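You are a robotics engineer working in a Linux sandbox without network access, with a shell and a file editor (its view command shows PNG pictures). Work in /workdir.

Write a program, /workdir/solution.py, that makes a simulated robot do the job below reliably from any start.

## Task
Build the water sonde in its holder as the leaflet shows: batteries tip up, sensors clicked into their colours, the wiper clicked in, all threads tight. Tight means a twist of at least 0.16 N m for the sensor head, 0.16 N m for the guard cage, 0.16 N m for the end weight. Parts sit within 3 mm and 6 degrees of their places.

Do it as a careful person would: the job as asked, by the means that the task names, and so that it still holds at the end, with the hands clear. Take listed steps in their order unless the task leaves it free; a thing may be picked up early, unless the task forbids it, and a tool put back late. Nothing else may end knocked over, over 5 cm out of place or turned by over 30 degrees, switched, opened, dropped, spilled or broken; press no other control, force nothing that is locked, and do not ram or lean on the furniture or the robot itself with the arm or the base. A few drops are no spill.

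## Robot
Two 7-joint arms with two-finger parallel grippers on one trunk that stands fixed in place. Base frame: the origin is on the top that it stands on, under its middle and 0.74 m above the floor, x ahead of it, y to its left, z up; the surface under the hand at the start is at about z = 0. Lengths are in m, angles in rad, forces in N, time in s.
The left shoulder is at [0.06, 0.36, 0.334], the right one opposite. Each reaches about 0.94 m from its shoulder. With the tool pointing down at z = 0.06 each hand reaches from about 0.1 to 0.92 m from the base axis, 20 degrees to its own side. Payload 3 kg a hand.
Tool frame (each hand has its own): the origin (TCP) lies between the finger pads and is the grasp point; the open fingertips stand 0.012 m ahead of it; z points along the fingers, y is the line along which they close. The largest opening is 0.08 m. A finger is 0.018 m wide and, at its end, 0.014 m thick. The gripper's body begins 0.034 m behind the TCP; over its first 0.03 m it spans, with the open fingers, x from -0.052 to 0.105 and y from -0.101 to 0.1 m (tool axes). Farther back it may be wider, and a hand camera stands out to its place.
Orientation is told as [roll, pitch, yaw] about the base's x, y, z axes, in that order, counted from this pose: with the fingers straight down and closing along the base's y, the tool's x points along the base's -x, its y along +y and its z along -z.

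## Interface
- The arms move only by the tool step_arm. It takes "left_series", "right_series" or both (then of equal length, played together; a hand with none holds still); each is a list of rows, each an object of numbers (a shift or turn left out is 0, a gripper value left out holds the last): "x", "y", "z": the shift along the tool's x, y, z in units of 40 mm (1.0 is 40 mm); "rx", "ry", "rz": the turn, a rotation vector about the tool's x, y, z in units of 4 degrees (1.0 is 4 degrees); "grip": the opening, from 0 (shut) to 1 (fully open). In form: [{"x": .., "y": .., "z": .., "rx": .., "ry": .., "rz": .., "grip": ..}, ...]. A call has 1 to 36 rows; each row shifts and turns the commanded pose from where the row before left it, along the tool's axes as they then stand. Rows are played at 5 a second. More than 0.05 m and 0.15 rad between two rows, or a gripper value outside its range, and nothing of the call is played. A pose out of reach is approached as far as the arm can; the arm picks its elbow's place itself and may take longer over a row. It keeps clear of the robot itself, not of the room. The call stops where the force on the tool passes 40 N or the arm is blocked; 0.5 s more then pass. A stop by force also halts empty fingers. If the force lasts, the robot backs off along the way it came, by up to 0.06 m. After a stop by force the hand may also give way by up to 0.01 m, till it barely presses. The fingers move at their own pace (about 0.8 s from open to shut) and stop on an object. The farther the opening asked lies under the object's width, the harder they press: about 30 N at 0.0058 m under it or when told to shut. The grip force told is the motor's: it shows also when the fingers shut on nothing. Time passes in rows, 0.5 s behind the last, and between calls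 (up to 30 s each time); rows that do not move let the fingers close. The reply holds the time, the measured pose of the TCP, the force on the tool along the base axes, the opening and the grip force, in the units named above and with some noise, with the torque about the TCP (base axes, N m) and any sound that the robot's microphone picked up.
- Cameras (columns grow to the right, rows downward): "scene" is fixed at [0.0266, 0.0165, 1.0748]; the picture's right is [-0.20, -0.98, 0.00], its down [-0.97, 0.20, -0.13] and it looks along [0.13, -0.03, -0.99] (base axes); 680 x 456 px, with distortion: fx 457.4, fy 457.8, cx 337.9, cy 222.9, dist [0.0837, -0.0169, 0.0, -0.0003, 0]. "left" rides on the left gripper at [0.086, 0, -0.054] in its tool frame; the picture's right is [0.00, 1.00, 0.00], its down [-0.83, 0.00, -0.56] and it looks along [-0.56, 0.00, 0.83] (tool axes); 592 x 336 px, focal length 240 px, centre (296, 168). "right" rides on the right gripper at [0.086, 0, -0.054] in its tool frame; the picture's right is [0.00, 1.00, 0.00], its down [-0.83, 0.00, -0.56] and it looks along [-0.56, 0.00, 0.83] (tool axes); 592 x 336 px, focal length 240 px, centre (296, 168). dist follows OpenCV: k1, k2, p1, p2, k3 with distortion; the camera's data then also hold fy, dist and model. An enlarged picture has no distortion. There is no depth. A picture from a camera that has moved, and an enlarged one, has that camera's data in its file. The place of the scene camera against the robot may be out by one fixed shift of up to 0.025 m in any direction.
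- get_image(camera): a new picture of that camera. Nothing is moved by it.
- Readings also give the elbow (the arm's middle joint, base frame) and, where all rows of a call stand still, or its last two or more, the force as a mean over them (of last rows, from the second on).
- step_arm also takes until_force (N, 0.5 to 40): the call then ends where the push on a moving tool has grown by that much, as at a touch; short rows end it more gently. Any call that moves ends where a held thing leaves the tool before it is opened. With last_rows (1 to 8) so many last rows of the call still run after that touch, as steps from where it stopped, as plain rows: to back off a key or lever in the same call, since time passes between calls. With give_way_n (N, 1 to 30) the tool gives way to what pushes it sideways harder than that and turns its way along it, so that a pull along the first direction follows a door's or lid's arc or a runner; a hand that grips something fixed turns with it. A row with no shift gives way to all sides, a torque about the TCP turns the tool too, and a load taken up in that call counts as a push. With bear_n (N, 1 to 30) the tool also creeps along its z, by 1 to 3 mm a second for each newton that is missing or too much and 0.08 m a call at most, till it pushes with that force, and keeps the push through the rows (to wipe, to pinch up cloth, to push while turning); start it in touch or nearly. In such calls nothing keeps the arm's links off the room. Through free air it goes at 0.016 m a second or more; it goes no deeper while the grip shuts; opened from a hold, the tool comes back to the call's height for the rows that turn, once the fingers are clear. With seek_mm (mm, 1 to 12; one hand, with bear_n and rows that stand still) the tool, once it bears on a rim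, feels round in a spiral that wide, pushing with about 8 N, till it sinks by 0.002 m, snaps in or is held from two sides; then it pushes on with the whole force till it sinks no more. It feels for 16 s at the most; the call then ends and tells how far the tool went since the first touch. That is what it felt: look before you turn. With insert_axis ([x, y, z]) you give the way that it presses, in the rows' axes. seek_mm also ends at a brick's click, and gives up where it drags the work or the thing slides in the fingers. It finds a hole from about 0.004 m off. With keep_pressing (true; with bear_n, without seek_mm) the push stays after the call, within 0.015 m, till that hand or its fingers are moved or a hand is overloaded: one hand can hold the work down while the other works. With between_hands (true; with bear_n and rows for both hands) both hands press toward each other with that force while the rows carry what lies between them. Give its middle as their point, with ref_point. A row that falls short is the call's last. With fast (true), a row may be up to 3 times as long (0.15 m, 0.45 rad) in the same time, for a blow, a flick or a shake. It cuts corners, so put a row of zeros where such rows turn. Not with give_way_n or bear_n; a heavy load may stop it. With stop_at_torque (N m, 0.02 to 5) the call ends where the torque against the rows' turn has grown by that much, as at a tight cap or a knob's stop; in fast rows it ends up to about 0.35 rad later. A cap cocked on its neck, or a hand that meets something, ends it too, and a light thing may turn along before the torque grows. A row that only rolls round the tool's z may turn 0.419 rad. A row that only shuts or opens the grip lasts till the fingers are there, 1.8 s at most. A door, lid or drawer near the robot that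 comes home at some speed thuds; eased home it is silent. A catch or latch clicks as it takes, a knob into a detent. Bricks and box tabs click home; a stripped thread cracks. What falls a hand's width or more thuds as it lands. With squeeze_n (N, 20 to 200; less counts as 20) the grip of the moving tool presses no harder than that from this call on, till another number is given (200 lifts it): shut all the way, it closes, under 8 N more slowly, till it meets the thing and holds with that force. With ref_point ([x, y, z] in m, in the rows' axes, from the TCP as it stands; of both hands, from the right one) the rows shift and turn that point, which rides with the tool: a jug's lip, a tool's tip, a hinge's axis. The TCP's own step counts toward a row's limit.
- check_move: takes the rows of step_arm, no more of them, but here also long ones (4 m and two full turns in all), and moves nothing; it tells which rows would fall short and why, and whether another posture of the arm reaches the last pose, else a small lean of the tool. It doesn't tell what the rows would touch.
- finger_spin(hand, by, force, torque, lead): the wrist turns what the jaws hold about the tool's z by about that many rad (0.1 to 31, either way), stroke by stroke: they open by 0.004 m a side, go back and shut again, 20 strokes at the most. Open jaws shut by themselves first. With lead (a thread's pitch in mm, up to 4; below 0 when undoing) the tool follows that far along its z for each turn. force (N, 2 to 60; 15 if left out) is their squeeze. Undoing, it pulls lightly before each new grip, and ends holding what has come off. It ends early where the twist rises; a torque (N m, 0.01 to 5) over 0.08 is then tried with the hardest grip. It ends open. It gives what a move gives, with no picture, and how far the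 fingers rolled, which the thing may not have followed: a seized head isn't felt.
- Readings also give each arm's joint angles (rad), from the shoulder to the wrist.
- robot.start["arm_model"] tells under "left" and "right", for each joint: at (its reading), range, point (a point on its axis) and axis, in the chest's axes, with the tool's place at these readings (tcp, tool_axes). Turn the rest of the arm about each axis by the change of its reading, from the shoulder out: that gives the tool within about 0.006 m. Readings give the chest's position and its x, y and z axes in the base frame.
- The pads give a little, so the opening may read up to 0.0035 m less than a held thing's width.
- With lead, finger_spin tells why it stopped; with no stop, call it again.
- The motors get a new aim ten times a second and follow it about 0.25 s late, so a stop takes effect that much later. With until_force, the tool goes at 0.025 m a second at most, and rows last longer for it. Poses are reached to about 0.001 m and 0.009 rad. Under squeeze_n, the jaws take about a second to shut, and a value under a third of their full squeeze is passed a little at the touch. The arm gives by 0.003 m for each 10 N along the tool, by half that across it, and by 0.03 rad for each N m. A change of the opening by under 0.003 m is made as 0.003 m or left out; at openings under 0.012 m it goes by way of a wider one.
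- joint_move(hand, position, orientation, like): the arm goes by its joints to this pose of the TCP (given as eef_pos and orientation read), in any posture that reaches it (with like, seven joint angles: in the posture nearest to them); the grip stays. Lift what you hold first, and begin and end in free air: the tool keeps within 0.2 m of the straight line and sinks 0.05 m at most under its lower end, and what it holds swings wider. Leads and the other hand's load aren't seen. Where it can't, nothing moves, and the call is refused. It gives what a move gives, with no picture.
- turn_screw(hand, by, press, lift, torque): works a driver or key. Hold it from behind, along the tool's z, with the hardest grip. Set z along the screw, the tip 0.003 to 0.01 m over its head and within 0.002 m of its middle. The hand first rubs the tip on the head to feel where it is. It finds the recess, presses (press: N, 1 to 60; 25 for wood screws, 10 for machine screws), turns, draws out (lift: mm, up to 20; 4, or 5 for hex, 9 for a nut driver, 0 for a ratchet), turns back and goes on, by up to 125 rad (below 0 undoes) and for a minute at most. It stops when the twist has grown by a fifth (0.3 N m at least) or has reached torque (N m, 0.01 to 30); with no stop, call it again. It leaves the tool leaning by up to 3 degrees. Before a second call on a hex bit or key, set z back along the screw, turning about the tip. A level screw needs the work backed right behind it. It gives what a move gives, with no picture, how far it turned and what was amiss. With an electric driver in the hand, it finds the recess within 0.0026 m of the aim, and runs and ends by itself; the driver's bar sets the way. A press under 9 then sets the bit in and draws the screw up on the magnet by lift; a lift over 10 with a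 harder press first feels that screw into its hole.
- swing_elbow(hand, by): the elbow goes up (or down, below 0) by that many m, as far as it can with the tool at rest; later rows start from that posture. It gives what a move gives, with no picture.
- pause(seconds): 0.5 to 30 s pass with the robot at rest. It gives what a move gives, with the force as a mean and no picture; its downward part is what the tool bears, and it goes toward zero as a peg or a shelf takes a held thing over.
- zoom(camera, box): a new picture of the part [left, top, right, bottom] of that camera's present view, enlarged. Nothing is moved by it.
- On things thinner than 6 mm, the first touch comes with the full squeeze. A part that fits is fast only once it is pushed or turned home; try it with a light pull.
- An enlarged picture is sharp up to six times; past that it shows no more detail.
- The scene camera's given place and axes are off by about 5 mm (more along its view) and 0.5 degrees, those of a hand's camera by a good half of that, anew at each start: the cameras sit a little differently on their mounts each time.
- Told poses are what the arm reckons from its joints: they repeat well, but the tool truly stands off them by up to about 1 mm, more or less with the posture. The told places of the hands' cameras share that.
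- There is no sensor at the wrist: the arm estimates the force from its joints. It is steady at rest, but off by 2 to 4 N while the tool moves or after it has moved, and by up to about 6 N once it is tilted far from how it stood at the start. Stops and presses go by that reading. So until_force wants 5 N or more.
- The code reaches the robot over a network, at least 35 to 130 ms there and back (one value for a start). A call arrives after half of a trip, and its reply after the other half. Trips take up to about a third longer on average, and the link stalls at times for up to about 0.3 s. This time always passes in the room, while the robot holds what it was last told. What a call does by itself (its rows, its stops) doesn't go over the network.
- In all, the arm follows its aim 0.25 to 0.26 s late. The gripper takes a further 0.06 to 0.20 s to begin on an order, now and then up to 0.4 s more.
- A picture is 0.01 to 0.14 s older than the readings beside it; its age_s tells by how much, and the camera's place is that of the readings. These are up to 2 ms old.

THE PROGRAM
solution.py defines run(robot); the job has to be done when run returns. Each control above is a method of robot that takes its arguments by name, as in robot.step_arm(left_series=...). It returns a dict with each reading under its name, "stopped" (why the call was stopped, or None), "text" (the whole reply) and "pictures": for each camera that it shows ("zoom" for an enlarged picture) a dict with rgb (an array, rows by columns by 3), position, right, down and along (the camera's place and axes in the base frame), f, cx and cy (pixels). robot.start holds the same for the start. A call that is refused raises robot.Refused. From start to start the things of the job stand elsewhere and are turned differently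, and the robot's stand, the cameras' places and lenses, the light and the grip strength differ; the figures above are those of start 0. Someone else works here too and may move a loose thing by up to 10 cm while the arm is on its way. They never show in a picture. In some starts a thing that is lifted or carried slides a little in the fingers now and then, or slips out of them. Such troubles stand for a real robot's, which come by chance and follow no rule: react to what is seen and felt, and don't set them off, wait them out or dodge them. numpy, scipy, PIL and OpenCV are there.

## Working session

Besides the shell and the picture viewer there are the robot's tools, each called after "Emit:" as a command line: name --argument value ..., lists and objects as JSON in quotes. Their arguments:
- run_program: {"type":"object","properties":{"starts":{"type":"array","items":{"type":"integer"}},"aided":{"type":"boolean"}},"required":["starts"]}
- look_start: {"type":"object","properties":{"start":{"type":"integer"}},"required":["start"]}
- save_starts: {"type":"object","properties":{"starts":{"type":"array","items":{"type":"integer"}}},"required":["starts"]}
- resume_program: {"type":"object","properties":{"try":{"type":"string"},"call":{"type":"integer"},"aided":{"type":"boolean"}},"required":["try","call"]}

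Start 0 reads:
clock: 0.0
left_eef_pos: [0.4664, 0.3768, 0.2982]
left_orientation: [0.0, 0.0, 0.0]
left_force: [0.0, 0.0, 0.0]
left_moment: [0.0, 0.0, 0.0]
left_width: 0.08
left_grip_force: 0.0
left_joint angles: [-0.066, -0.387, 0.024, 2.569, 0.012, 0.96, -0.051]
left_elbow: [0.0171, 0.3551, 0.658]
right_eef_pos: [0.5572, -0.0561, 0.3287]
right_orientation: [0.0, 0.0, -0.002]
right_force: [0.0, 0.0, 0.0]
right_moment: [0.0, 0.0, 0.0]
right_width: 0.08
right_grip_force: 0.1
right_joint angles: [0.456, 0.106, 0.096, 1.943, -0.01, 1.093, 0.559]
right_elbow: [0.1599, -0.3021, 0.639]
chest position: [-0.0, -0.0001, 0.3341]
chest axes: [[1.0, -0.0002, 0.0], [0.0002, 1.0, 0.0], [0.0, 0.0, 1.0]]
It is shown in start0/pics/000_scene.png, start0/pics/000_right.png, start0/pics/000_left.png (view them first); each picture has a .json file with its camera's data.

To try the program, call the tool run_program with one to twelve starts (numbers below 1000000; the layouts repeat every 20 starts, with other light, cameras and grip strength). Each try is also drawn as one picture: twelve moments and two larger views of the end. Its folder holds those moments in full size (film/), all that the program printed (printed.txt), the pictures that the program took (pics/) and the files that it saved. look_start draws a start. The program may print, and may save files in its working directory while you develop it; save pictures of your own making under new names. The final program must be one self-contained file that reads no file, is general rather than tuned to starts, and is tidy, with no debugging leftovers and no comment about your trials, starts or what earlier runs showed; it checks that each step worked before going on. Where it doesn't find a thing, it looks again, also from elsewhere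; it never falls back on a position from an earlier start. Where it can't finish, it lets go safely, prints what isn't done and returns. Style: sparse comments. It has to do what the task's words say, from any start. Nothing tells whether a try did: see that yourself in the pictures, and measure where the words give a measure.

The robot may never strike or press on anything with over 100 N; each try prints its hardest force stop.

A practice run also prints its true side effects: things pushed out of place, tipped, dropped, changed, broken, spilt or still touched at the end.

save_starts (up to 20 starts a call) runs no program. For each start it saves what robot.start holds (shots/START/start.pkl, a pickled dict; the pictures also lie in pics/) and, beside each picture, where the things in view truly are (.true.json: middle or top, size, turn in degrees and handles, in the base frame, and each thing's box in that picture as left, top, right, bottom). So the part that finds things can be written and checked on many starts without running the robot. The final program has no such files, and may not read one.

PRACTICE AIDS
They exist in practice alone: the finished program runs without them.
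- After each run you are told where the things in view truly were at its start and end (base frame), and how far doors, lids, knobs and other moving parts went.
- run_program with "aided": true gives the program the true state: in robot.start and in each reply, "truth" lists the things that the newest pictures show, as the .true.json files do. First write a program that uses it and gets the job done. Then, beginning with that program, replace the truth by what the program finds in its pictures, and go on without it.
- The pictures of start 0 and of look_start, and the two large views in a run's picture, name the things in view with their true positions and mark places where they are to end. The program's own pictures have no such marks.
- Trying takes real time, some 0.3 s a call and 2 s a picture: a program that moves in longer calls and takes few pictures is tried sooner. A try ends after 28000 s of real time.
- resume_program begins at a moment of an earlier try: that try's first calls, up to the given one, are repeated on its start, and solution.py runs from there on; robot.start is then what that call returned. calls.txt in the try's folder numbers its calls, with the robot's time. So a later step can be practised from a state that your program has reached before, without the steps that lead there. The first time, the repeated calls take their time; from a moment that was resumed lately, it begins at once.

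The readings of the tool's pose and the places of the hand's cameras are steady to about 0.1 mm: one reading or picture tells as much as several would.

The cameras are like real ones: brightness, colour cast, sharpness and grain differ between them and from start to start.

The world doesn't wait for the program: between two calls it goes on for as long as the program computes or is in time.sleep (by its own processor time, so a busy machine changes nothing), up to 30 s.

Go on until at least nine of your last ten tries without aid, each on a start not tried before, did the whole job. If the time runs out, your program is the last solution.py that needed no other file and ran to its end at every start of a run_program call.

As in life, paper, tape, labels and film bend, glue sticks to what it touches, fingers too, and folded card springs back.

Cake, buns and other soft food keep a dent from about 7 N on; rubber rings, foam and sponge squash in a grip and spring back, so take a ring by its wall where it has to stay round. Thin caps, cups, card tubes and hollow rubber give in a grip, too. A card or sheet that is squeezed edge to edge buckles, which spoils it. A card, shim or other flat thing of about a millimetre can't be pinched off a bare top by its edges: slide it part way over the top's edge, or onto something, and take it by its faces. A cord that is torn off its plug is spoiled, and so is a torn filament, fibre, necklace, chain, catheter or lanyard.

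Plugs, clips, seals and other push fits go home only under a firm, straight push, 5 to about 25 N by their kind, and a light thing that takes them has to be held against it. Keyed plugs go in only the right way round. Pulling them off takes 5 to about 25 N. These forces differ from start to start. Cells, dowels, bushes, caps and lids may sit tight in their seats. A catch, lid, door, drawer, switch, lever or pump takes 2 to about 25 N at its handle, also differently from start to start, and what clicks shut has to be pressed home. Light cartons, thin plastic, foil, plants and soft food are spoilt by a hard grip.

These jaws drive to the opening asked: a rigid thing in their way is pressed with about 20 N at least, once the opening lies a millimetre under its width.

```bash
cd /workdir; ls -laR . | head -50; cat start0/pics/*.json; nproc; free -g; python3 -c "import cv2, scipy, numpy; print(cv2.__version__, scipy.__version__, numpy.__version__)"; pip list 2>/dev/null
```

```text
.:
total 16
drwxr-xr-x  4 agent agent 4096 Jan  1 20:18 .
drwxr-xr-x 22 root  root  4096 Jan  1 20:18 ..
drwxr-xr-x  2 agent agent 4096 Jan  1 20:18 pics
drwxr-xr-x  3 agent agent 4096 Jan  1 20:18 start0

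./pics:
total 8
drwxr-xr-x 2 agent agent 4096 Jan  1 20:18 .
drwxr-xr-x 4 agent agent 4096 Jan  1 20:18 ..

./start0:
total 12
drwxr-xr-x 3 agent agent 4096 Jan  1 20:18 .
drwxr-xr-x 4 agent agent 4096 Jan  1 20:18 ..
drwxr-xr-x 2 agent agent 4096 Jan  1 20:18 pics

./start0/pics:
total 908
drwxr-xr-x 2 agent agent   4096 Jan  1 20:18 .
drwxr-xr-x 3 agent agent   4096 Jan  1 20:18 ..
-rw-r--r-- 1 agent agent    196 Jan  1  1970 000_left.json
-rw-r--r-- 1 agent agent 256436 Jan  1  1970 000_left.png
-rw-r--r-- 1 agent agent    196 Jan  1  1970 000_right.json
-rw-r--r-- 1 agent agent 258056 Jan  1  1970 000_right.png
-rw-r--r-- 1 agent agent    274 Jan  1  1970 000_scene.json
-rw-r--r-- 1 agent agent 385062 Jan  1  1970 000_scene.png
{"position": [0.3818, 0.3773, 0.3524], "right": [0.0004, 1.0, 0.0001], "down": [0.8259, -0.0003, 0.5639], "along": [0.5639, -0.0001, -0.8259], "f": 239.8, "cx": 296.0, "cy": 168.0, "age_s": 0.043}{"position": [0.4715, -0.057, 0.3833], "right": [0.0024, 1.0, 0.0011], "down": [0.8262, -0.0026, 0.5634], "along": [0.5634, -0.0005, -0.8262], "f": 239.8, "cx": 296.0, "cy": 168.0, "age_s": 0.023}{"position": [0.0266, 0.0165, 1.0748], "right": [-0.1969, -0.9804, 0.0], "down": [-0.9718, 0.1951, -0.1322], "along": [0.1297, -0.026, -0.9912], "f": 457.4, "cx": 337.9, "cy": 222.9, "fy": 457.8, "dist": [0.0837, -0.0169, 0.0, -0.0003, 0], "model": "radial", "age_s": 0.034}2
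               total        used        free      shared  buff/cache   available
Mem:               3           0           3           0           0           3
Swap:              0           0           0
4.12.0 1.16.1 2.3.5
```

View /workdir/start0/pics/000_scene.png

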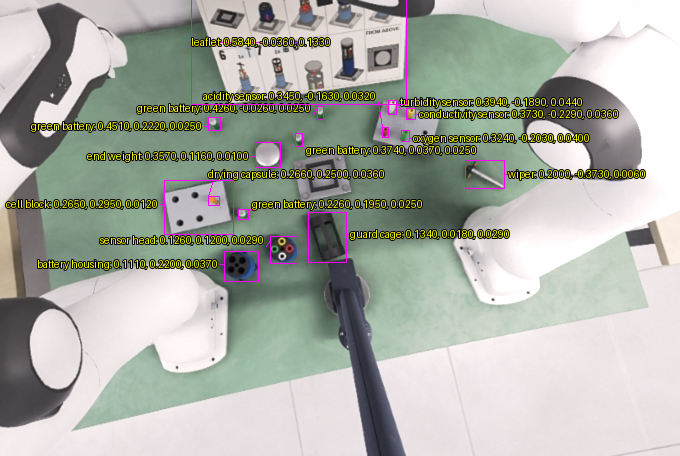

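View /workdir/start0/pics/000_right.png

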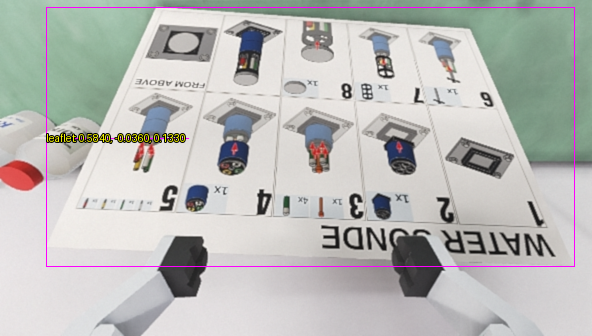

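View /workdir/start0/pics/000_left.png

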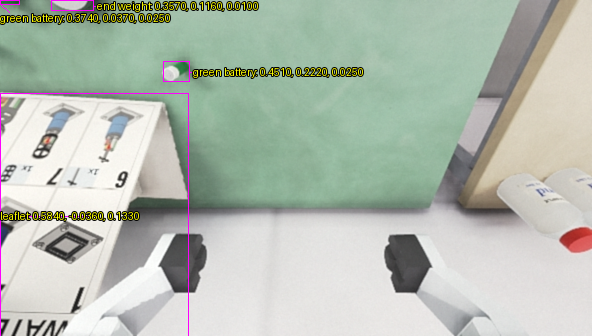

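Emit:
save_starts --starts '[0,1,2,3,4,5,6,7,8,9,10,11,12,13,14,15,16,17,18,19]'

```text
shots/0: start.pkl, pics/000_scene.true.json, pics/000_right.true.json, pics/000_left.true.json
shots/1: start.pkl, pics/000_scene.true.json, pics/000_right.true.json, pics/000_left.true.json
shots/2: start.pkl, pics/000_scene.true.json, pics/000_right.true.json, pics/000_left.true.json
shots/3: start.pkl, pics/000_scene.true.json, pics/000_right.true.json, pics/000_left.true.json
shots/4: start.pkl, pics/000_scene.true.json, pics/000_right.true.json, pics/000_left.true.json
shots/5: start.pkl, pics/000_scene.true.json, pics/000_right.true.json, pics/000_left.true.json
shots/6: start.pkl, pics/000_scene.true.json, pics/000_right.true.json, pics/000_left.true.json
shots/7: start.pkl, pics/000_scene.true.json, pics/000_right.true.json, pics/000_left.true.json
shots/8: start.pkl, pics/000_scene.true.json, pics/000_right.true.json, pics/000_left.true.json
shots/9: start.pkl, pics/000_scene.true.json, pics/000_right.true.json, pics/000_left.true.json
shots/10: start.pkl, pics/000_scene.true.json, pics/000_right.true.json, pics/000_left.true.json
shots/11: start.pkl, pics/000_scene.true.json, pics/000_right.true.json, pics/000_left.true.json
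shots/12: start.pkl, pics/000_scene.true.json, pics/000_right.true.json, pics/000_left.true.json
shots/13: start.pkl, pics/000_scene.true.json, pics/000_right.true.json, pics/000_left.true.json
shots/14: start.pkl, pics/000_scene.true.json, pics/000_right.true.json, pics/000_left.true.json
shots/15: start.pkl, pics/000_scene.true.json, pics/000_right.true.json, pics/000_left.true.json
shots/16: start.pkl, pics/000_scene.true.json, pics/000_right.true.json, pics/000_left.true.json
shots/17: start.pkl, pics/000_scene.true.json, pics/000_right.true.json, pics/000_left.true.json
shots/18: start.pkl, pics/000_scene.true.json, pics/000_right.true.json, pics/000_left.true.json
shots/19: start.pkl, pics/000_scene.true.json, pics/000_right.true.json, pics/000_left.true.json
```

```bash
cd /workdir; ls -R shots | head -40; cat shots/0/pics/*scene*.true.json
```

```text
shots:
0
1
10
11
12
13
14
15
16
17
18
19
2
3
4
5
6
7
8
9

shots/0:
pics
start.pkl

shots/0/pics:
000_left.json
000_left.png
000_left.true.json
000_right.json
000_right.png
000_right.true.json
000_scene.json
000_scene.png
000_scene.true.json

shots/1:
pics
start.pkl
{"time_s": 0.0, "things": [{"name": "battery housing", "centre": [0.111, 0.22, 0.037], "size": [0.058, 0.058, 0.074], "yaw": -62.0, "tilt": 0, "foot_top_z": [0.0, 0.074], "box": [224, 251, 258, 281]}, {"name": "green battery", "centre": [0.226, 0.195, 0.025], "size": [0.014, 0.014, 0.05], "yaw": -17.0, "tilt": 0, "foot_top_z": [0.0, 0.05], "box": [238, 209, 248, 219]}, {"name": "green battery", "centre": [0.426, -0.026, 0.025], "size": [0.014, 0.014, 0.05], "yaw": -160.0, "tilt": 0, "foot_top_z": [0.0, 0.05], "box": [317, 106, 323, 119]}, {"name": "green battery", "centre": [0.451, 0.222, 0.025], "size": [0.014, 0.014, 0.05], "yaw": -110.0, "tilt": 0, "foot_top_z":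 [0.0, 0.05], "box": [208, 117, 220, 130]}, {"name": "green battery", "centre": [0.374, 0.037, 0.025], "size": [0.014, 0.014, 0.05], "yaw": -11.0, "tilt": 0, "foot_top_z": [0.0, 0.05], "box": [295, 133, 302, 146]}, {"name": "drying capsule", "centre": [0.266, 0.25, 0.036], "size": [0.014, 0.014, 0.061], "yaw": -89.0, "tilt": 0, "foot_top_z": [0.005, 0.066], "box": [208, 196, 219, 205]}, {"name": "sensor head", "centre": [0.126, 0.12, 0.029], "size": [0.058, 0.058, 0.058], "yaw": -100.0, "tilt": 0, "foot_top_z": [0.0, 0.058], "box": [270, 236, 297, 263]}, {"name": "acidity sensor", "centre": [0.345, -0.163, 0.032], "size": [0.012, 0.012, 0.053], "yaw": -118.0, "tilt": 0, "foot_top_z": [0.005, 0.058], "box": [382, 127, 388, 137]}, {"name": "conductivity sensor", "centre": [0.373, -0.229, 0.036], "size": [0.012, 0.012, 0.061], "yaw": -118.0, "tilt": 0, "foot_top_z": [0.005, 0.066], "box": [406, 108, 415, 119]}, {"name": "oxygen sensor", "centre": [0.324, -0.203, 0.04], "size": [0.012, 0.012, 0.069], "yaw": -118.0, "tilt": 0, "foot_top_z": [0.005, 0.074], "box": [401, 130, 409, 141]}, {"name": "turbidity sensor", "centre": [0.394, -0.189, 0.044], "size": [0.012, 0.012, 0.077], "yaw": -118.0, "tilt": 0, "foot_top_z": [0.005, 0.082], "box": [388, 100, 396, 114]}, {"name": "wiper", "centre": [0.2, -0.373, 0.006], "size": [0.044, 0.014, 0.094], "yaw": 138.0, "tilt": 88, "foot_top_z": [-0.002, 0.014], "box": [465, 160, 504, 188]}, {"name": "guard cage", "centre": [0.134, 0.018, 0.029], "size": [0.058, 0.058, 0.098], "yaw": 8.0, "tilt": 90, "foot_top_z": [0.0, 0.058], "box": [308, 212, 346, 262]}, {"name": "end weight", "centre": [0.357, 0.116, 0.01], "size": [0.058, 0.058, 0.02], "yaw": -92.0, "tilt": 0, "foot_top_z": [0.0, 0.02], "box": [255, 142, 280, 167]}, {"name": "leaflet",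 "centre": [0.584, -0.036, 0.133], "size": [0.42, 0.193, 0.265], "yaw": -93.0, "tilt": 0, "foot_top_z": [0.0, 0.265], "box": [191, -14, 406, 104]}, {"name": "cell block", "centre": [0.265, 0.295, 0.012], "size": [0.136, 0.096, 0.023], "yaw": -89.0, "tilt": 0, "foot_top_z": [0.0, 0.023], "box": [164, 180, 233, 234]}]}
```

```bash
cd /workdir; python3 -c "
import pickle, json
s=pickle.load(open('shots/0/start.pkl','rb'))
for k,v in s.items():
    if k=='pictures':
        for c,p in v.items(): print(c,{a:(b if a!='rgb' else b.shape) for a,b in p.items()})
    else: print(k, repr(v))
"
python3 -c "
import cv2, numpy as np
ims=[cv2.imread(f'shots/{i}/pics/000_scene.png') for i in range(20)]
print([i.shape for i in ims])
"
```

```text
stopped None
text 'clock: 0.0\nleft_eef_pos: [0.4664, 0.3768, 0.2982]\nleft_orientation: [0.0, 0.0, 0.0]\nleft_force: [0.0, 0.0, 0.0]\nleft_moment: [0.0, 0.0, 0.0]\nleft_width: 0.08\nleft_grip_force: 0.0\nleft_joint angles: [-0.066, -0.387, 0.024, 2.569, 0.012, 0.96, -0.051]\nleft_elbow: [0.0171, 0.3551, 0.658]\nright_eef_pos: [0.5572, -0.0561, 0.3287]\nright_orientation: [0.0, 0.0, -0.002]\nright_force: [0.0, 0.0, 0.0]\nright_moment: [0.0, 0.0, 0.0]\nright_width: 0.08\nright_grip_force: 0.1\nright_joint angles: [0.456, 0.106, 0.096, 1.943, -0.01, 1.093, 0.559]\nright_elbow: [0.1599, -0.3021, 0.639]\nchest position: [-0.0, -0.0001, 0.3341]\nchest axes: [[1.0, -0.0002, 0.0], [0.0002, 1.0, 0.0], [0.0, 0.0, 1.0]]'
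clock 0.0
left_eef_pos [0.4664, 0.3768, 0.2982]
left_orientation [0.0, 0.0, 0.0]
left_force [0.0, 0.0, 0.0]
left_moment [0.0, 0.0, 0.0]
left_width 0.08
left_grip_force 0.0
left_joint angles [-0.066, -0.387, 0.024, 2.569, 0.012, 0.96, -0.051]
left_elbow [0.0171, 0.3551, 0.658]
right_eef_pos [0.5572, -0.0561, 0.3287]
right_orientation [0.0, 0.0, -0.002]
right_force [0.0, 0.0, 0.0]
right_moment [0.0, 0.0, 0.0]
right_width 0.08
right_grip_force 0.1
right_joint angles [0.456, 0.106, 0.096, 1.943, -0.01, 1.093, 0.559]
right_elbow [0.1599, -0.3021, 0.639]
chest position [-0.0, -0.0001, 0.3341]
chest axes [[1.0, -0.0002, 0.0], [0.0002, 1.0, 0.0], [0.0, 0.0, 1.0]]
scene {'position': array([0.0266, 0.0165, 1.0748]), 'right': array([-0.1969, -0.9804,  0.    ]), 'down': array([-0.9718,  0.1951, -0.1322]), 'along': array([ 0.1297, -0.026 , -0.9912]), 'f': 457.4, 'cx': 337.9, 'cy': 222.9, 'fy': 457.8, 'dist': array([ 0.0837, -0.0169,  0.    , -0.0003,  0.    ]), 'model': 'radial', 'age_s': 0.034, 'rgb': (456, 680, 3)}
right {'position': array([ 0.4715, -0.057 ,  0.3833]), 'right': array([0.0024, 1.    , 0.0011]), 'down': array([ 0.8262, -0.0026,  0.5634]), 'along': array([ 5.634e-01, -5.000e-04, -8.262e-01]), 'f': 239.8, 'cx': 296.0, 'cy': 168.0, 'age_s': 0.023, 'rgb': (336, 592, 3)}
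left {'position': array([0.3818, 0.3773, 0.3524]), 'right': array([4.e-04, 1.e+00, 1.e-04]), 'down': array([ 8.259e-01, -3.000e-04,  5.639e-01]), 'along': array([ 5.639e-01, -1.000e-04, -8.259e-01]), 'f': 239.8, 'cx': 296.0, 'cy': 168.0, 'age_s': 0.043, 'rgb': (336, 592, 3)}
arm_model {'left': {'at': [-0.0672, -0.38816, 0.02478, 2.56965, 0.01169, 0.95941, -0.05096], 'range': [[-2.86234, 2.86234], [-1.72788, 1.72788], [-2.86234, 2.86234], [0.10472, 3.03687], [-2.86234, 2.86234], [-0.57596, 3.12414], [-3.64774, 2.07694]], 'point': [[0.06, 0.36, 0.0], [0.06, 0.36, 0.0], [-0.0593, 0.352, 0.2925], [0.017, 0.3551, 0.3237], [0.3785, 0.3725, 0.1711], [0.3785, 0.3725, 0.1711], [0.4664, 0.3769, 0.0641]], 'axis': [[0.0, 0.0, -1.0], [-0.0671, 0.9977, 0.0], [0.3776, 0.0254, -0.9256], [-0.0441, 0.999, 0.0094], [-0.8181, -0.0415, 0.5736], [-0.0508, 0.9987, -0.0002], [-0.0004, 0.0002, 1.0]], 'slides': [False, False, False, False, False, False, False], 'tcp': [0.4664, 0.3769, -0.0359], 'tool_axes': [[-1.0, 0.0001, -0.0004], [0.0001, 1.0, -0.0002], [0.0004, -0.0002, -1.0]]}, 'right': {'at': [0.4564, 0.10716, 0.09547, 1.9429, -0.01117, 1.09188, 0.55833], 'range': [[-2.86234, 2.86234], [-1.72788, 1.72788], [-2.86234, 2.86234], [0.10472, 3.03687], [-2.86234, 2.86234], [-0.57596, 3.12414], [-3.64774, 2.07694]], 'point': [[0.06, -0.36, 0.0], [0.06, -0.36, 0.0], [0.0903, -0.3451, 0.3142], [0.1602, -0.3021, 0.3054], [0.4823, -0.1027, 0.2017], [0.4823, -0.1027, 0.2017], [0.557, -0.0562, 0.0947]], 'axis': [[0.0, 0.0, 1.0], [-0.4407, 0.8977, 0.0], [0.096, 0.0471, 0.9943], [-0.5237, 0.8518, 0.0102], [0.7536, 0.4689, -0.4607], [-0.5281, 0.8492, 0.0004], [-0.0001, 0.0004, -1.0]], 'slides': [False, False, False, False, False, False, False], 'tcp': [0.557, -0.0562, -0.0053], 'tool_axes': [[-1.0, 0.002,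 0.0001], [0.002, 1.0, 0.0004], [-0.0001, 0.0004, -1.0]]}}
[(456, 680, 3), (456, 680, 3), (456, 680, 3), (456, 680, 3), (456, 680, 3), (456, 680, 3), (456, 680, 3), (456, 680, 3), (456, 680, 3), (456, 680, 3), (456, 680, 3), (456, 680, 3), (456, 680, 3), (456, 680, 3), (456, 680, 3), (456, 680, 3), (456, 680, 3), (456, 680, 3), (456, 680, 3), (456, 680, 3)]
```

```bash
cd /workdir; python3 -c "
import json
for i in range(20):
    t=json.load(open(f'shots/{i}/pics/000_scene.true.json'))
    c=json.load(open(f'shots/{i}/pics/000_scene.json'))
    print('---',i,c['position'],c['along'],c['f'])
    for x in t['things']:
        print('  ',x['name'][:12].ljust(12),x['centre'],x['yaw'],x['tilt'], x['size'] if i<2 else '', {k:v for k,v in x.items() if k not in ('name','centre','yaw','tilt','size','foot_top_z','box')} or '')
"
```

```text
--- 0 [0.0266, 0.0165, 1.0748] [0.1297, -0.026, -0.9912] 457.4
   battery hous [0.111, 0.22, 0.037] -62.0 0 [0.058, 0.058, 0.074] 
   green batter [0.226, 0.195, 0.025] -17.0 0 [0.014, 0.014, 0.05] 
   green batter [0.426, -0.026, 0.025] -160.0 0 [0.014, 0.014, 0.05] 
   green batter [0.451, 0.222, 0.025] -110.0 0 [0.014, 0.014, 0.05] 
   green batter [0.374, 0.037, 0.025] -11.0 0 [0.014, 0.014, 0.05] 
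   drying capsu [0.266, 0.25, 0.036] -89.0 0 [0.014, 0.014, 0.061] 
   sensor head  [0.126, 0.12, 0.029] -100.0 0 [0.058, 0.058, 0.058] 
   acidity sens [0.345, -0.163, 0.032] -118.0 0 [0.012, 0.012, 0.053] 
   conductivity [0.373, -0.229, 0.036] -118.0 0 [0.012, 0.012, 0.061] 
   oxygen senso [0.324, -0.203, 0.04] -118.0 0 [0.012, 0.012, 0.069] 
   turbidity se [0.394, -0.189, 0.044] -118.0 0 [0.012, 0.012, 0.077] 
   wiper        [0.2, -0.373, 0.006] 138.0 88 [0.044, 0.014, 0.094] 
   guard cage   [0.134, 0.018, 0.029] 8.0 90 [0.058, 0.058, 0.098] 
   end weight   [0.357, 0.116, 0.01] -92.0 0 [0.058, 0.058, 0.02] 
   leaflet      [0.584, -0.036, 0.133] -93.0 0 [0.42, 0.193, 0.265] 
   cell block   [0.265, 0.295, 0.012] -89.0 0 [0.136, 0.096, 0.023] 
--- 1 [-0.0581, -0.0229, 1.0548] [0.3784, -0.0297, -0.9252] 578.8
   battery hous [0.381, 0.078, 0.037] -158.0 0 [0.058, 0.058, 0.074] 
   green batter [0.361, 0.345, 0.025] -70.0 0 [0.014, 0.014, 0.05] 
   green batter [0.468, -0.167, 0.025] -174.0 0 [0.014, 0.014, 0.05] 
   green batter [0.348, 0.295, 0.025] 109.0 0 [0.014, 0.014, 0.05] 
   green batter [0.315, 0.111, 0.025] -42.0 0 [0.014, 0.014, 0.05] 
   drying capsu [0.501, 0.137, 0.036] -87.0 0 [0.014, 0.014, 0.061] 
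   sensor head  [0.248, -0.107, 0.029] 7.0 0 [0.058, 0.058, 0.058] 
   acidity sens [0.353, -0.271, 0.032] -96.0 0 [0.012, 0.012, 0.053] 
   conductivity [0.404, -0.322, 0.036] -96.0 0 [0.012, 0.012, 0.061] 
   oxygen senso [0.348, -0.316, 0.04] -96.0 0 [0.012, 0.012, 0.069] 
   turbidity se [0.408, -0.277, 0.044] -96.0 0 [0.012, 0.012, 0.077] 
   wiper        [0.438, -0.533, 0.006] -71.0 88 [0.044, 0.014, 0.094] 
   guard cage   [0.168, -0.222, 0.029] -164.0 90 [0.058, 0.058, 0.098] 
   end weight   [0.512, -0.336, 0.01] -59.0 0 [0.058, 0.058, 0.02] 
   sensor block [0.376, -0.319, 0.015] -96.0 0 [0.136, 0.096, 0.029] 
   sample bottl [0.76, -0.52, 0.068] -107.0 0 [0.062, 0.062, 0.135] 
--- 2 [0.0817, 0.1558, 1.0071] [0.0856, -0.1383, -0.9867] 466.5
   battery hous [0.409, 0.059, 0.037] -65.0 0  
   green batter [0.133, 0.111, 0.025] 10.0 0  
   green batter [0.307, 0.175, 0.025] -95.0 0  
   green batter [0.34, 0.133, 0.025] -35.0 0  
   green batter [0.403, 0.159, 0.025] 26.0 0  
   drying capsu [0.297, 0.32, 0.036] -97.0 0  
   sensor head  [0.106, 0.189, 0.029] 84.0 0  
   acidity sens [0.249, -0.183, 0.032] -100.0 0  
   conductivity [0.296, -0.237, 0.036] -100.0 0  
   oxygen senso [0.241, -0.227, 0.04] -100.0 0  
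   turbidity se [0.304, -0.193, 0.044] -100.0 0  
   wiper        [0.276, -0.348, 0.006] -89.0 88  
   guard cage   [0.405, -0.124, 0.029] 94.0 90  
   end weight   [0.108, 0.045, 0.01] -169.0 0  
   sample bottl [0.66, -0.37, 0.068] -107.0 0  
   leaflet      [0.586, 0.078, 0.133] -88.0 0  
--- 3 [0.1063, -0.185, 1.0538] [0.0814, 0.1897, -0.9785] 576.3
   battery hous [0.458, 0.075, 0.037] -113.0 0  
   green batter [0.403, 0.292, 0.025] 9.0 0  
   green batter [0.447, -0.016, 0.025] -96.0 0  
   green batter [0.098, 0.181, 0.025] 22.0 0  
   green batter [0.441, 0.239, 0.025] 147.0 0  
   drying capsu [0.28, 0.191, 0.036] -108.0 0  
   sensor head  [0.161, 0.045, 0.029] -3.0 0  
   acidity sens [0.248, -0.279, 0.032] -102.0 0  
   conductivity [0.294, -0.335, 0.036] -102.0 0  
   oxygen senso [0.239, -0.323, 0.04] -102.0 0  
   turbidity se [0.303, -0.291, 0.044] -102.0 0  
   wiper        [0.354, -0.137, 0.006] -73.0 88  
   guard cage   [0.412, -0.289, 0.029] -127.0 90  
   end weight   [0.17, -0.158, 0.01] 32.0 0  
   leaflet      [0.638, -0.061, 0.133] -93.0 0  
   sample bottl [0.71, -0.42, 0.068] -107.0 0  
--- 4 [0.0022, -0.0924, 1.075] [0.3474, 0.0415, -0.9368] 614.7
   battery hous [0.253, 0.283, 0.037] 44.0 0  
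   green batter [0.569, 0.1, 0.025] -74.0 0  
   green batter [0.462, 0.01, 0.025] 38.0 0  
   green batter [0.419, -0.057, 0.025] 53.0 0  
   green batter [0.114, 0.177, 0.025] -6.0 0  
   drying capsu [0.374, 0.072, 0.036] -99.0 0  
   sensor head  [0.519, -0.149, 0.029] -112.0 0  
   acidity sens [0.306, -0.438, 0.032] -72.0 0  
   conductivity [0.373, -0.463, 0.036] -72.0 0  
   oxygen senso [0.32, -0.48, 0.04] -72.0 0  
   turbidity se [0.359, -0.42, 0.044] -72.0 0  
   wiper        [0.5, -0.471, 0.006] 111.0 88  
   guard cage   [0.339, -0.319, 0.029] -106.0 90  
   end weight   [0.196, -0.189, 0.01] 101.0 0  
   leaflet      [0.673, -0.187, 0.133] -89.0 0  
   cell block   [0.38, 0.117, 0.012] -99.0 0  
--- 5 [0.1143, -0.1239, 1.0234] [0.1774, 0.2171, -0.9599] 502.4
   battery hous [0.364, 0.329, 0.037] -157.0 0  
   green batter [0.399, 0.557, 0.025] 156.0 0  
   green batter [0.411, 0.254, 0.025] -157.0 0  
   green batter [0.482, 0.215, 0.025] -100.0 0  
   green batter [0.162, 0.495, 0.025] -36.0 0  
   drying capsu [0.505, 0.406, 0.036] -82.0 0  
   sensor head  [0.312, 0.044, 0.029] 70.0 0  
   acidity sens [0.371, -0.045, 0.032] -106.0 0  
   conductivity [0.412, -0.103, 0.036] -106.0 0  
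   oxygen senso [0.358, -0.088, 0.04] -106.0 0  
   turbidity se [0.424, -0.06, 0.044] -106.0 0  
   wiper        [0.208, 0.072, 0.006] -132.0 88  
   guard cage   [0.274, -0.293, 0.029] 117.0 90  
   end weight   [0.252, -0.075, 0.01] 128.0 0  
   cell block   [0.499, 0.451, 0.012] -82.0 0  
   sample bottl [0.76, -0.27, 0.068] -107.0 0  
--- 6 [0.0465, 0.038, 1.0216] [0.2143, -0.0545, -0.9752] 498.5
   battery hous [0.439, 0.156, 0.037] -44.0 0  
   green batter [0.226, 0.023, 0.025] 81.0 0  
   green batter [0.17, 0.327, 0.025] 172.0 0  
   green batter [0.294, 0.107, 0.025] 131.0 0  
   green batter [0.109, 0.186, 0.025] 100.0 0  
   drying capsu [0.318, 0.172, 0.036] -82.0 0  
   sensor head  [0.177, -0.04, 0.029] 56.0 0  
   acidity sens [0.347, -0.21, 0.032] -59.0 0  
   conductivity [0.418, -0.22, 0.036] -59.0 0  
   oxygen senso [0.37, -0.248, 0.04] -59.0 0  
   turbidity se [0.395, -0.181, 0.044] -59.0 0  
   wiper        [0.215, -0.19, 0.006] -47.0 88  
   guard cage   [0.439, 0.036, 0.029] -53.0 90  
   end weight   [0.424, -0.077, 0.01] 106.0 0  
   leaflet      [0.637, 0.011, 0.133] -91.0 0  
   sample bottl [0.71, -0.42, 0.068] -107.0 0  
--- 7 [0.0737, 0.0552, 0.9896] [0.2606, -0.0587, -0.9637] 526.3
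   battery hous [0.496, 0.12, 0.037] -33.0 0  
   green batter [0.205, 0.166, 0.025] -88.0 0  
   green batter [0.27, 0.369, 0.025] 8.0 0  
   green batter [0.206, -0.006, 0.025] 108.0 0  
   green batter [0.259, 0.042, 0.025] -102.0 0  
   drying capsu [0.481, 0.259, 0.036] -103.0 0  
   sensor head  [0.299, 0.177, 0.029] 1.0 0  
   acidity sens [0.294, -0.142, 0.032] -89.0 0  
   conductivity [0.351, -0.186, 0.036] -89.0 0  
   oxygen senso [0.295, -0.187, 0.04] -89.0 0  
   turbidity se [0.35, -0.141, 0.044] -89.0 0  
   wiper        [0.287, -0.007, 0.006] 136.0 88  
   guard cage   [0.406, -0.044, 0.029] 22.0 90  
   end weight   [0.211, -0.335, 0.01] 53.0 0  
   cell block   [0.492, 0.302, 0.012] -103.0 0  
   leaflet      [0.681, 0.083, 0.133] -88.0 0  
--- 8 [-0.1255, -0.0661, 1.3466] [0.3077, 0.0639, -0.9493] 614.7
   battery hous [0.343, -0.089, 0.037] 121.0 0  
   green batter [0.21, 0.159, 0.025] 70.0 0  
   green batter [0.382, 0.161, 0.025] 66.0 0  
   green batter [0.146, 0.137, 0.025] 45.0 0  
   green batter [0.357, 0.416, 0.025] 154.0 0  
   drying capsu [0.246, 0.261, 0.036] -89.0 0  
   sensor head  [0.277, 0.155, 0.029] 98.0 0  
   acidity sens [0.242, -0.245, 0.032] -90.0 0  
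   conductivity [0.298, -0.29, 0.036] -90.0 0  
   oxygen senso [0.242, -0.29, 0.04] -90.0 0  
   turbidity se [0.298, -0.245, 0.044] -90.0 0  
   wiper        [0.142, 0.042, 0.006] -48.0 88  
   guard cage   [0.155, -0.212, 0.029] 79.0 90  
   end weight   [0.393, -0.223, 0.01] -129.0 0  
   leaflet      [0.551, 0.059, 0.133] -83.0 0  
   sensor block [0.27, -0.29, 0.015] -90.0 0  
--- 9 [0.0016, 0.0693, 1.0305] [0.3134, -0.0318, -0.9491] 520.4
   battery hous [0.451, 0.158, 0.037] 52.0 0  
   green batter [0.516, 0.364, 0.025] 16.0 0  
   green batter [0.364, 0.189, 0.025] -114.0 0  
   green batter [0.499, 0.323, 0.025] -152.0 0  
   green batter [0.298, 0.289, 0.025] -61.0 0  
   drying capsu [0.414, 0.253, 0.036] -76.0 0  
   sensor head  [0.235, 0.07, 0.029] 35.0 0  
   acidity sens [0.392, -0.125, 0.032] -96.0 0  
   conductivity [0.443, -0.176, 0.036] -96.0 0  
   oxygen senso [0.387, -0.17, 0.04] -96.0 0  
   turbidity se [0.447, -0.131, 0.044] -96.0 0  
   wiper        [0.145, -0.222, 0.006] 123.0 88  
   guard cage   [0.503, -0.023, 0.029] -141.0 90  
   end weight   [0.372, -0.41, 0.01] 0.0 0  
   leaflet      [0.687, 0.077, 0.133] -87.0 0  
   sensor block [0.415, -0.173, 0.015] -96.0 0  
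--- 10 [-0.0916, -0.2024, 1.3999] [0.322, 0.0475, -0.9455] 614.7
   battery hous [0.181, 0.063, 0.037] 97.0 0  
   green batter [0.33, 0.178, 0.025] -33.0 0  
   green batter [0.477, 0.117, 0.025] 59.0 0  
   green batter [0.614, 0.188, 0.025] 86.0 0  
   green batter [0.393, 0.248, 0.025] 111.0 0  
   drying capsu [0.337, 0.026, 0.036] -119.0 0  
   sensor head  [0.302, -0.22, 0.029] 14.0 0  
   acidity sens [0.246, -0.326, 0.032] -88.0 0  
   conductivity [0.304, -0.369, 0.036] -88.0 0  
   oxygen senso [0.248, -0.371, 0.04] -88.0 0  
   turbidity se [0.302, -0.324, 0.044] -88.0 0  
   wiper        [0.443, -0.319, 0.006] -165.0 88  
   guard cage   [0.477, -0.514, 0.029] 60.0 90  
   end weight   [0.489, -0.016, 0.01] 111.0 0  
   leaflet      [0.679, -0.122, 0.133] -95.0 0  
   sensor block [0.276, -0.37, 0.015] -88.0 0  
--- 11 [-0.006, -0.0235, 0.9759] [0.2855, -0.1048, -0.9526] 419.7
   battery hous [0.196, 0.054, 0.037] -114.0 0  
   green batter [0.185, 0.177, 0.025] -135.0 0  
   green batter [0.245, 0.191, 0.025] -47.0 0  
   green batter [0.584, 0.142, 0.025] -50.0 0  
   green batter [0.464, 0.149, 0.025] -109.0 0  
   drying capsu [0.37, 0.135, 0.036] -90.0 0  
   sensor head  [0.261, -0.12, 0.029] 153.0 0  
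   acidity sens [0.224, -0.355, 0.032] -63.0 0  
   conductivity [0.295, -0.369, 0.036] -63.0 0  
   oxygen senso [0.245, -0.395, 0.04] -63.0 0  
   turbidity se [0.274, -0.329, 0.044] -63.0 0  
   wiper        [0.469, -0.358, 0.006] -173.0 88  
   guard cage   [0.508, -0.101, 0.029] 70.0 90  
   end weight   [0.336, -0.25, 0.01] 174.0 0  
   leaflet      [0.682, -0.097, 0.133] -91.0 0  
   cell block   [0.37, 0.18, 0.012] -90.0 0  
--- 12 [0.0606, 0.1323, 0.9921] [0.195, -0.0784, -0.9777] 417.3
   battery hous [0.492, 0.176, 0.037] 78.0 0  
   green batter [0.494, 0.29, 0.025] 137.0 0  
   green batter [0.471, 0.114, 0.025] -43.0 0  
   green batter [0.427, 0.181, 0.025] 51.0 0  
   green batter [0.464, -0.052, 0.025] -173.0 0  
   drying capsu [0.324, 0.331, 0.036] -113.0 0  
   sensor head  [0.181, 0.184, 0.029] 119.0 0  
   acidity sens [0.341, -0.113, 0.032] -90.0 0  
   conductivity [0.397, -0.158, 0.036] -90.0 0  
   oxygen senso [0.341, -0.158, 0.04] -90.0 0  
   turbidity se [0.397, -0.113, 0.044] -90.0 0  
   wiper        [0.485, -0.249, 0.006] -116.0 88  
   guard cage   [0.267, -0.357, 0.029] -122.0 90  
   end weight   [0.228, -0.21, 0.01] -156.0 0  
   leaflet      [0.669, 0.031, 0.133] -95.0 0  
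   sensor block [0.369, -0.158, 0.015] -90.0 0  
--- 13 [0.0612, -0.2252, 0.9786] [0.1822, 0.1715, -0.9682] 402.8
   battery hous [0.408, -0.051, 0.037] -125.0 0  
   green batter [0.155, 0.243, 0.025] -85.0 0  
   green batter [0.433, 0.088, 0.025] 76.0 0  
   green batter [0.359, 0.186, 0.025] -163.0 0  
   green batter [0.158, -0.017, 0.025] -143.0 0  
   drying capsu [0.256, 0.175, 0.036] -87.0 0  
   sensor head  [0.323, 0.071, 0.029] 82.0 0  
   acidity sens [0.142, -0.194, 0.032] -70.0 0  
   conductivity [0.21, -0.218, 0.036] -70.0 0  
   oxygen senso [0.157, -0.237, 0.04] -70.0 0  
   turbidity se [0.195, -0.175, 0.044] -70.0 0  
   wiper        [0.428, -0.186, 0.006] 151.0 88  
   guard cage   [0.381, -0.349, 0.029] -125.0 90  
   end weight   [0.34, -0.17, 0.01] -65.0 0  
   leaflet      [0.591, 0.033, 0.133] -89.0 0  
   sample bottl [0.66, -0.47, 0.068] -107.0 0  
--- 14 [0.0438, 0.1176, 1.0654] [0.2077, -0.0993, -0.9731] 434.9
   battery hous [0.5, 0.143, 0.037] 9.0 0  
   green batter [0.512, 0.203, 0.025] 28.0 0  
   green batter [0.515, -0.049, 0.025] 34.0 0  
   green batter [0.177, 0.172, 0.025] 117.0 0  
   green batter [0.35, 0.432, 0.025] 66.0 0  
   drying capsu [0.388, 0.229, 0.036] -95.0 0  
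   sensor head  [0.377, -0.137, 0.029] -128.0 0  
   acidity sens [0.232, -0.186, 0.032] -103.0 0  
   conductivity [0.276, -0.243, 0.036] -103.0 0  
   oxygen senso [0.221, -0.23, 0.04] -103.0 0  
   turbidity se [0.286, -0.199, 0.044] -103.0 0  
   wiper        [0.388, -0.371, 0.006] -139.0 88  
   guard cage   [0.33, 0.158, 0.029] 127.0 90  
   end weight   [0.262, 0.039, 0.01] -78.0 0  
   leaflet      [0.689, -0.042, 0.133] -94.0 0  
   sample bottl [0.76, -0.42, 0.068] -107.0 0  
--- 15 [0.0709, 0.0995, 0.97] [0.2078, -0.3544, -0.9117] 492.0
   battery hous [0.462, -0.035, 0.037] -106.0 0  
   green batter [0.439, 0.135, 0.025] 160.0 0  
   green batter [0.214, -0.083, 0.025] -160.0 0  
   green batter [0.272, 0.014, 0.025] -141.0 0  
   green batter [0.261, -0.032, 0.025] 145.0 0  
   drying capsu [0.255, 0.117, 0.036] -100.0 0  
   sensor head  [0.141, -0.134, 0.029] 142.0 0  
   acidity sens [0.347, -0.29, 0.032] -68.0 0  
   conductivity [0.415, -0.311, 0.036] -68.0 0  
   oxygen senso [0.363, -0.332, 0.04] -68.0 0  
   turbidity se [0.399, -0.27, 0.044] -68.0 0  
   wiper        [0.216, -0.527, 0.006] 88.0 88  
   guard cage   [0.426, -0.15, 0.029] 121.0 90  
   end weight   [0.239, -0.249, 0.01] -43.0 0  
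   leaflet      [0.615, -0.069, 0.133] -91.0 0  
   sensor block [0.389, -0.322, 0.015] -68.0 0  
--- 16 [-0.0198, -0.0435, 0.977] [0.3865, 0.0654, -0.92] 440.1
   battery hous [0.455, 0.181, 0.037] 134.0 0  
   green batter [0.264, 0.23, 0.025] 24.0 0  
   green batter [0.277, 0.086, 0.025] 117.0 0  
   green batter [0.29, 0.309, 0.025] -74.0 0  
   green batter [0.383, 0.182, 0.025] 173.0 0  
   drying capsu [0.388, 0.28, 0.036] -90.0 0  
   sensor head  [0.225, 0.011, 0.029] -64.0 0  
   acidity sens [0.428, -0.22, 0.032] -95.0 0  
   conductivity [0.48, -0.269, 0.036] -95.0 0  
   oxygen senso [0.424, -0.265, 0.04] -95.0 0  
   turbidity se [0.484, -0.224, 0.044] -95.0 0  
   wiper        [0.304, -0.238, 0.006] 88.0 88  
   guard cage   [0.46, -0.02, 0.029] -160.0 90  
   end weight   [0.349, -0.14, 0.01] 64.0 0  
   leaflet      [0.688, 0.026, 0.133] -89.0 0  
   cell block   [0.388, 0.325, 0.012] -90.0 0  
--- 17 [-0.0308, 0.0035, 1.0719] [0.3266, 0.0122, -0.9451] 569.6
   battery hous [0.495, 0.216, 0.037] -106.0 0  
   green batter [0.277, 0.24, 0.025] 157.0 0  
   green batter [0.29, 0.327, 0.025] -5.0 0  
   green batter [0.314, 0.158, 0.025] 38.0 0  
   green batter [0.4, 0.415, 0.025] 147.0 0  
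   drying capsu [0.374, 0.231, 0.036] -96.0 0  
   sensor head  [0.233, 0.143, 0.029] -111.0 0  
   acidity sens [0.387, -0.195, 0.032] -70.0 0  
   conductivity [0.455, -0.218, 0.036] -70.0 0  
   oxygen senso [0.403, -0.237, 0.04] -70.0 0  
   turbidity se [0.44, -0.176, 0.044] -70.0 0  
   wiper        [0.529, -0.045, 0.006] -161.0 88  
   guard cage   [0.119, -0.097, 0.029] 111.0 90  
   end weight   [0.536, -0.373, 0.01] 28.0 0  
   leaflet      [0.692, 0.02, 0.133] -92.0 0  
   cell block   [0.378, 0.276, 0.012] -96.0 0  
--- 18 [0.0349, -0.1411, 0.9977] [0.2666, 0.1329, -0.9546] 569.6
   battery hous [0.245, -0.063, 0.037] 8.0 0  
   green batter [0.535, 0.335, 0.025] -71.0 0  
   green batter [0.491, 0.225, 0.025] -33.0 0  
   green batter [0.369, 0.146, 0.025] 24.0 0  
   green batter [0.25, -0.004, 0.025] -110.0 0  
   drying capsu [0.287, 0.235, 0.036] -112.0 0  
   sensor head  [0.43, 0.229, 0.029] -14.0 0  
   acidity sens [0.289, -0.268, 0.032] -120.0 0  
   conductivity [0.314, -0.335, 0.036] -120.0 0  
   oxygen senso [0.266, -0.307, 0.04] -120.0 0  
   turbidity se [0.337, -0.297, 0.044] -120.0 0  
   wiper        [0.453, -0.134, 0.006] 74.0 88  
   guard cage   [0.487, 0.056, 0.029] -71.0 90  
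   end weight   [0.315, -0.171, 0.01] 34.0 0  
   sample bottl [0.76, -0.42, 0.068] -107.0 0  
   leaflet      [0.683, 0.052, 0.133] -86.0 0  
--- 19 [0.0217, -0.0958, 1.0129] [0.3813, 0.1524, -0.9118] 451.2
   battery hous [0.489, -0.047, 0.037] -116.0 0  
   green batter [0.162, 0.29, 0.025] 116.0 0  
   green batter [0.378, 0.452, 0.025] -16.0 0  
   green batter [0.435, 0.167, 0.025] -23.0 0  
   green batter [0.383, 0.144, 0.025] -91.0 0  
   drying capsu [0.434, 0.286, 0.036] -67.0 0  
   sensor head  [0.252, 0.096, 0.029] -10.0 0  
   acidity sens [0.334, -0.114, 0.032] -111.0 0  
   conductivity [0.37, -0.176, 0.036] -111.0 0  
   oxygen senso [0.318, -0.156, 0.04] -111.0 0  
   turbidity se [0.386, -0.134, 0.044] -111.0 0  
   wiper        [0.292, -0.358, 0.006] 23.0 88  
   guard cage   [0.498, 0.079, 0.029] -47.0 90  
   end weight   [0.22, -0.01, 0.01] 73.0 0  
   leaflet      [0.683, -0.052, 0.133] -93.0 0  
   sample bottl [0.76, -0.37, 0.068] -107.0 0  
```

```bash
cd /workdir; mkdir -p v; python3 -c "
import cv2, numpy as np
ims=[cv2.imread(f'shots/{i}/pics/000_scene.png') for i in range(20)]
for k in range(5):
    g=ims[k*4:k*4+4]
    cv2.imwrite(f'v/sc{k}.png',np.vstack([np.hstack(g[:2]),np.hstack(g[2:])]))
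"
cat > solution.py <<'E'
import numpy as np, cv2
def run(robot):
    def z(c,b,n):
        r=robot.zoom(camera=c,box=b)
        p=r['pictures']['zoom']
        print(n,p['rgb'].shape,{k:v for k,v in p.items() if k!='rgb'}, r['clock'])
        cv2.imwrite(n+'.png',p['rgb'][:,:,::-1])
        return r
    r=z('right',[40,0,580,270],'leaf')
    print(r['text'])
    for i,b in enumerate([[40,90,230,230],[200,90,390,230],[350,90,560,230],[100,0,300,110],[280,0,480,110]]):
        z('right',b,f'leaf{i}')
    for i,b in enumerate([[150,130,320,290],[270,130,400,270],[360,80,520,200],[215,225,305,290]]):
        z('scene',b,f'sc{i}')
E
```

```text
(no output)
```

Emit:
run_program --starts '[0]'

```text
start 0: the program crashed; ended at 0 s after 1 calls; force stops 0; side effects: none; picture: runs/002_start0/film.png
truly, at the start (base frame, m): battery housing middle [0.111, 0.22, 0.037], turned -62.0 degrees; green battery middle [0.226, 0.195, 0.025], turned -17.0 degrees; green battery middle [0.426, -0.026, 0.025], turned -160.0 degrees; green battery middle [0.451, 0.222, 0.025], turned -110.0 degrees; green battery middle [0.374, 0.037, 0.025], turned -11.0 degrees; drying capsule middle [0.266, 0.25, 0.036], turned -89.0 degrees; sensor head middle [0.126, 0.12, 0.029], turned -100.0 degrees; acidity sensor middle [0.345, -0.163, 0.032], turned -118.0 degrees; conductivity sensor middle [0.373, -0.229, 0.036], turned -118.0 degrees; oxygen sensor middle [0.324, -0.203, 0.04], turned -118.0 degrees; turbidity sensor middle [0.394, -0.189, 0.044], turned -118.0 degrees; wiper middle [0.2, -0.373, 0.006], turned 138.0 degrees; guard cage middle [0.134, 0.018, 0.029], turned 8.0 degrees; end weight middle [0.357, 0.116, 0.01], turned -92.0 degrees; leaflet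 middle [0.584, -0.036, 0.133], turned -93.0 degrees; cell block middle [0.265, 0.295, 0.012], turned -89.0 degrees
truly, at the end (base frame, m): battery housing middle [0.111, 0.22, 0.037], turned -62.0 degrees; green battery middle [0.226, 0.195, 0.025], turned -17.0 degrees; green battery middle [0.426, -0.026, 0.025], turned -160.0 degrees; green battery middle [0.451, 0.222, 0.025], turned -110.0 degrees; green battery middle [0.374, 0.037, 0.025], turned -11.0 degrees; drying capsule middle [0.266, 0.25, 0.036], turned -89.0 degrees; sensor head middle [0.126, 0.12, 0.029], turned -100.0 degrees; acidity sensor middle [0.345, -0.163, 0.032], turned -118.0 degrees; conductivity sensor middle [0.373, -0.229, 0.036], turned -118.0 degrees; oxygen sensor middle [0.324, -0.203, 0.04], turned -118.0 degrees; turbidity sensor middle [0.394, -0.189, 0.044], turned -118.0 degrees; wiper middle [0.2, -0.373, 0.006], turned 138.0 degrees; guard cage middle [0.134, 0.018, 0.029], turned 8.0 degrees; end weight middle [0.357, 0.116, 0.01], turned -92.0 degrees; leaflet middle [0.584, -0.036, 0.133], turned -93.0 degrees; cell block middle [0.265, 0.295, 0.012], turned -89.0 degrees
Traceback (most recent call last):
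  File "solution.py", line 9, in run
    r=z('right',[40,0,580,270],'leaf')
  File "solution.py", line 6, in z
    print(n,p['rgb'].shape,{k:v for k,v in p.items() if k!='rgb'}, r['clock'])
                                                                   ~^^^^^^^^^
KeyError: 'clock'
```

```bash
cd /workdir; sed -i "s/, r\['clock'\])/, r.keys())/" solution.py; ls -R runs | head -30
```

```text
runs:
002_start0

runs/002_start0:
calls.txt
film
film.png
pics
printed.txt
solution.py

runs/002_start0/film:
00_0s.png
01_0s.png
02_0s.png
03_0s.png
04_0s.png
05_0s.png
06_0s.png
07_0s.png
08_0s.png
09_0s.png
10_0s.png
11_0s.png

runs/002_start0/pics:
000_left.json
000_left.png
000_right.json
000_right.png
```

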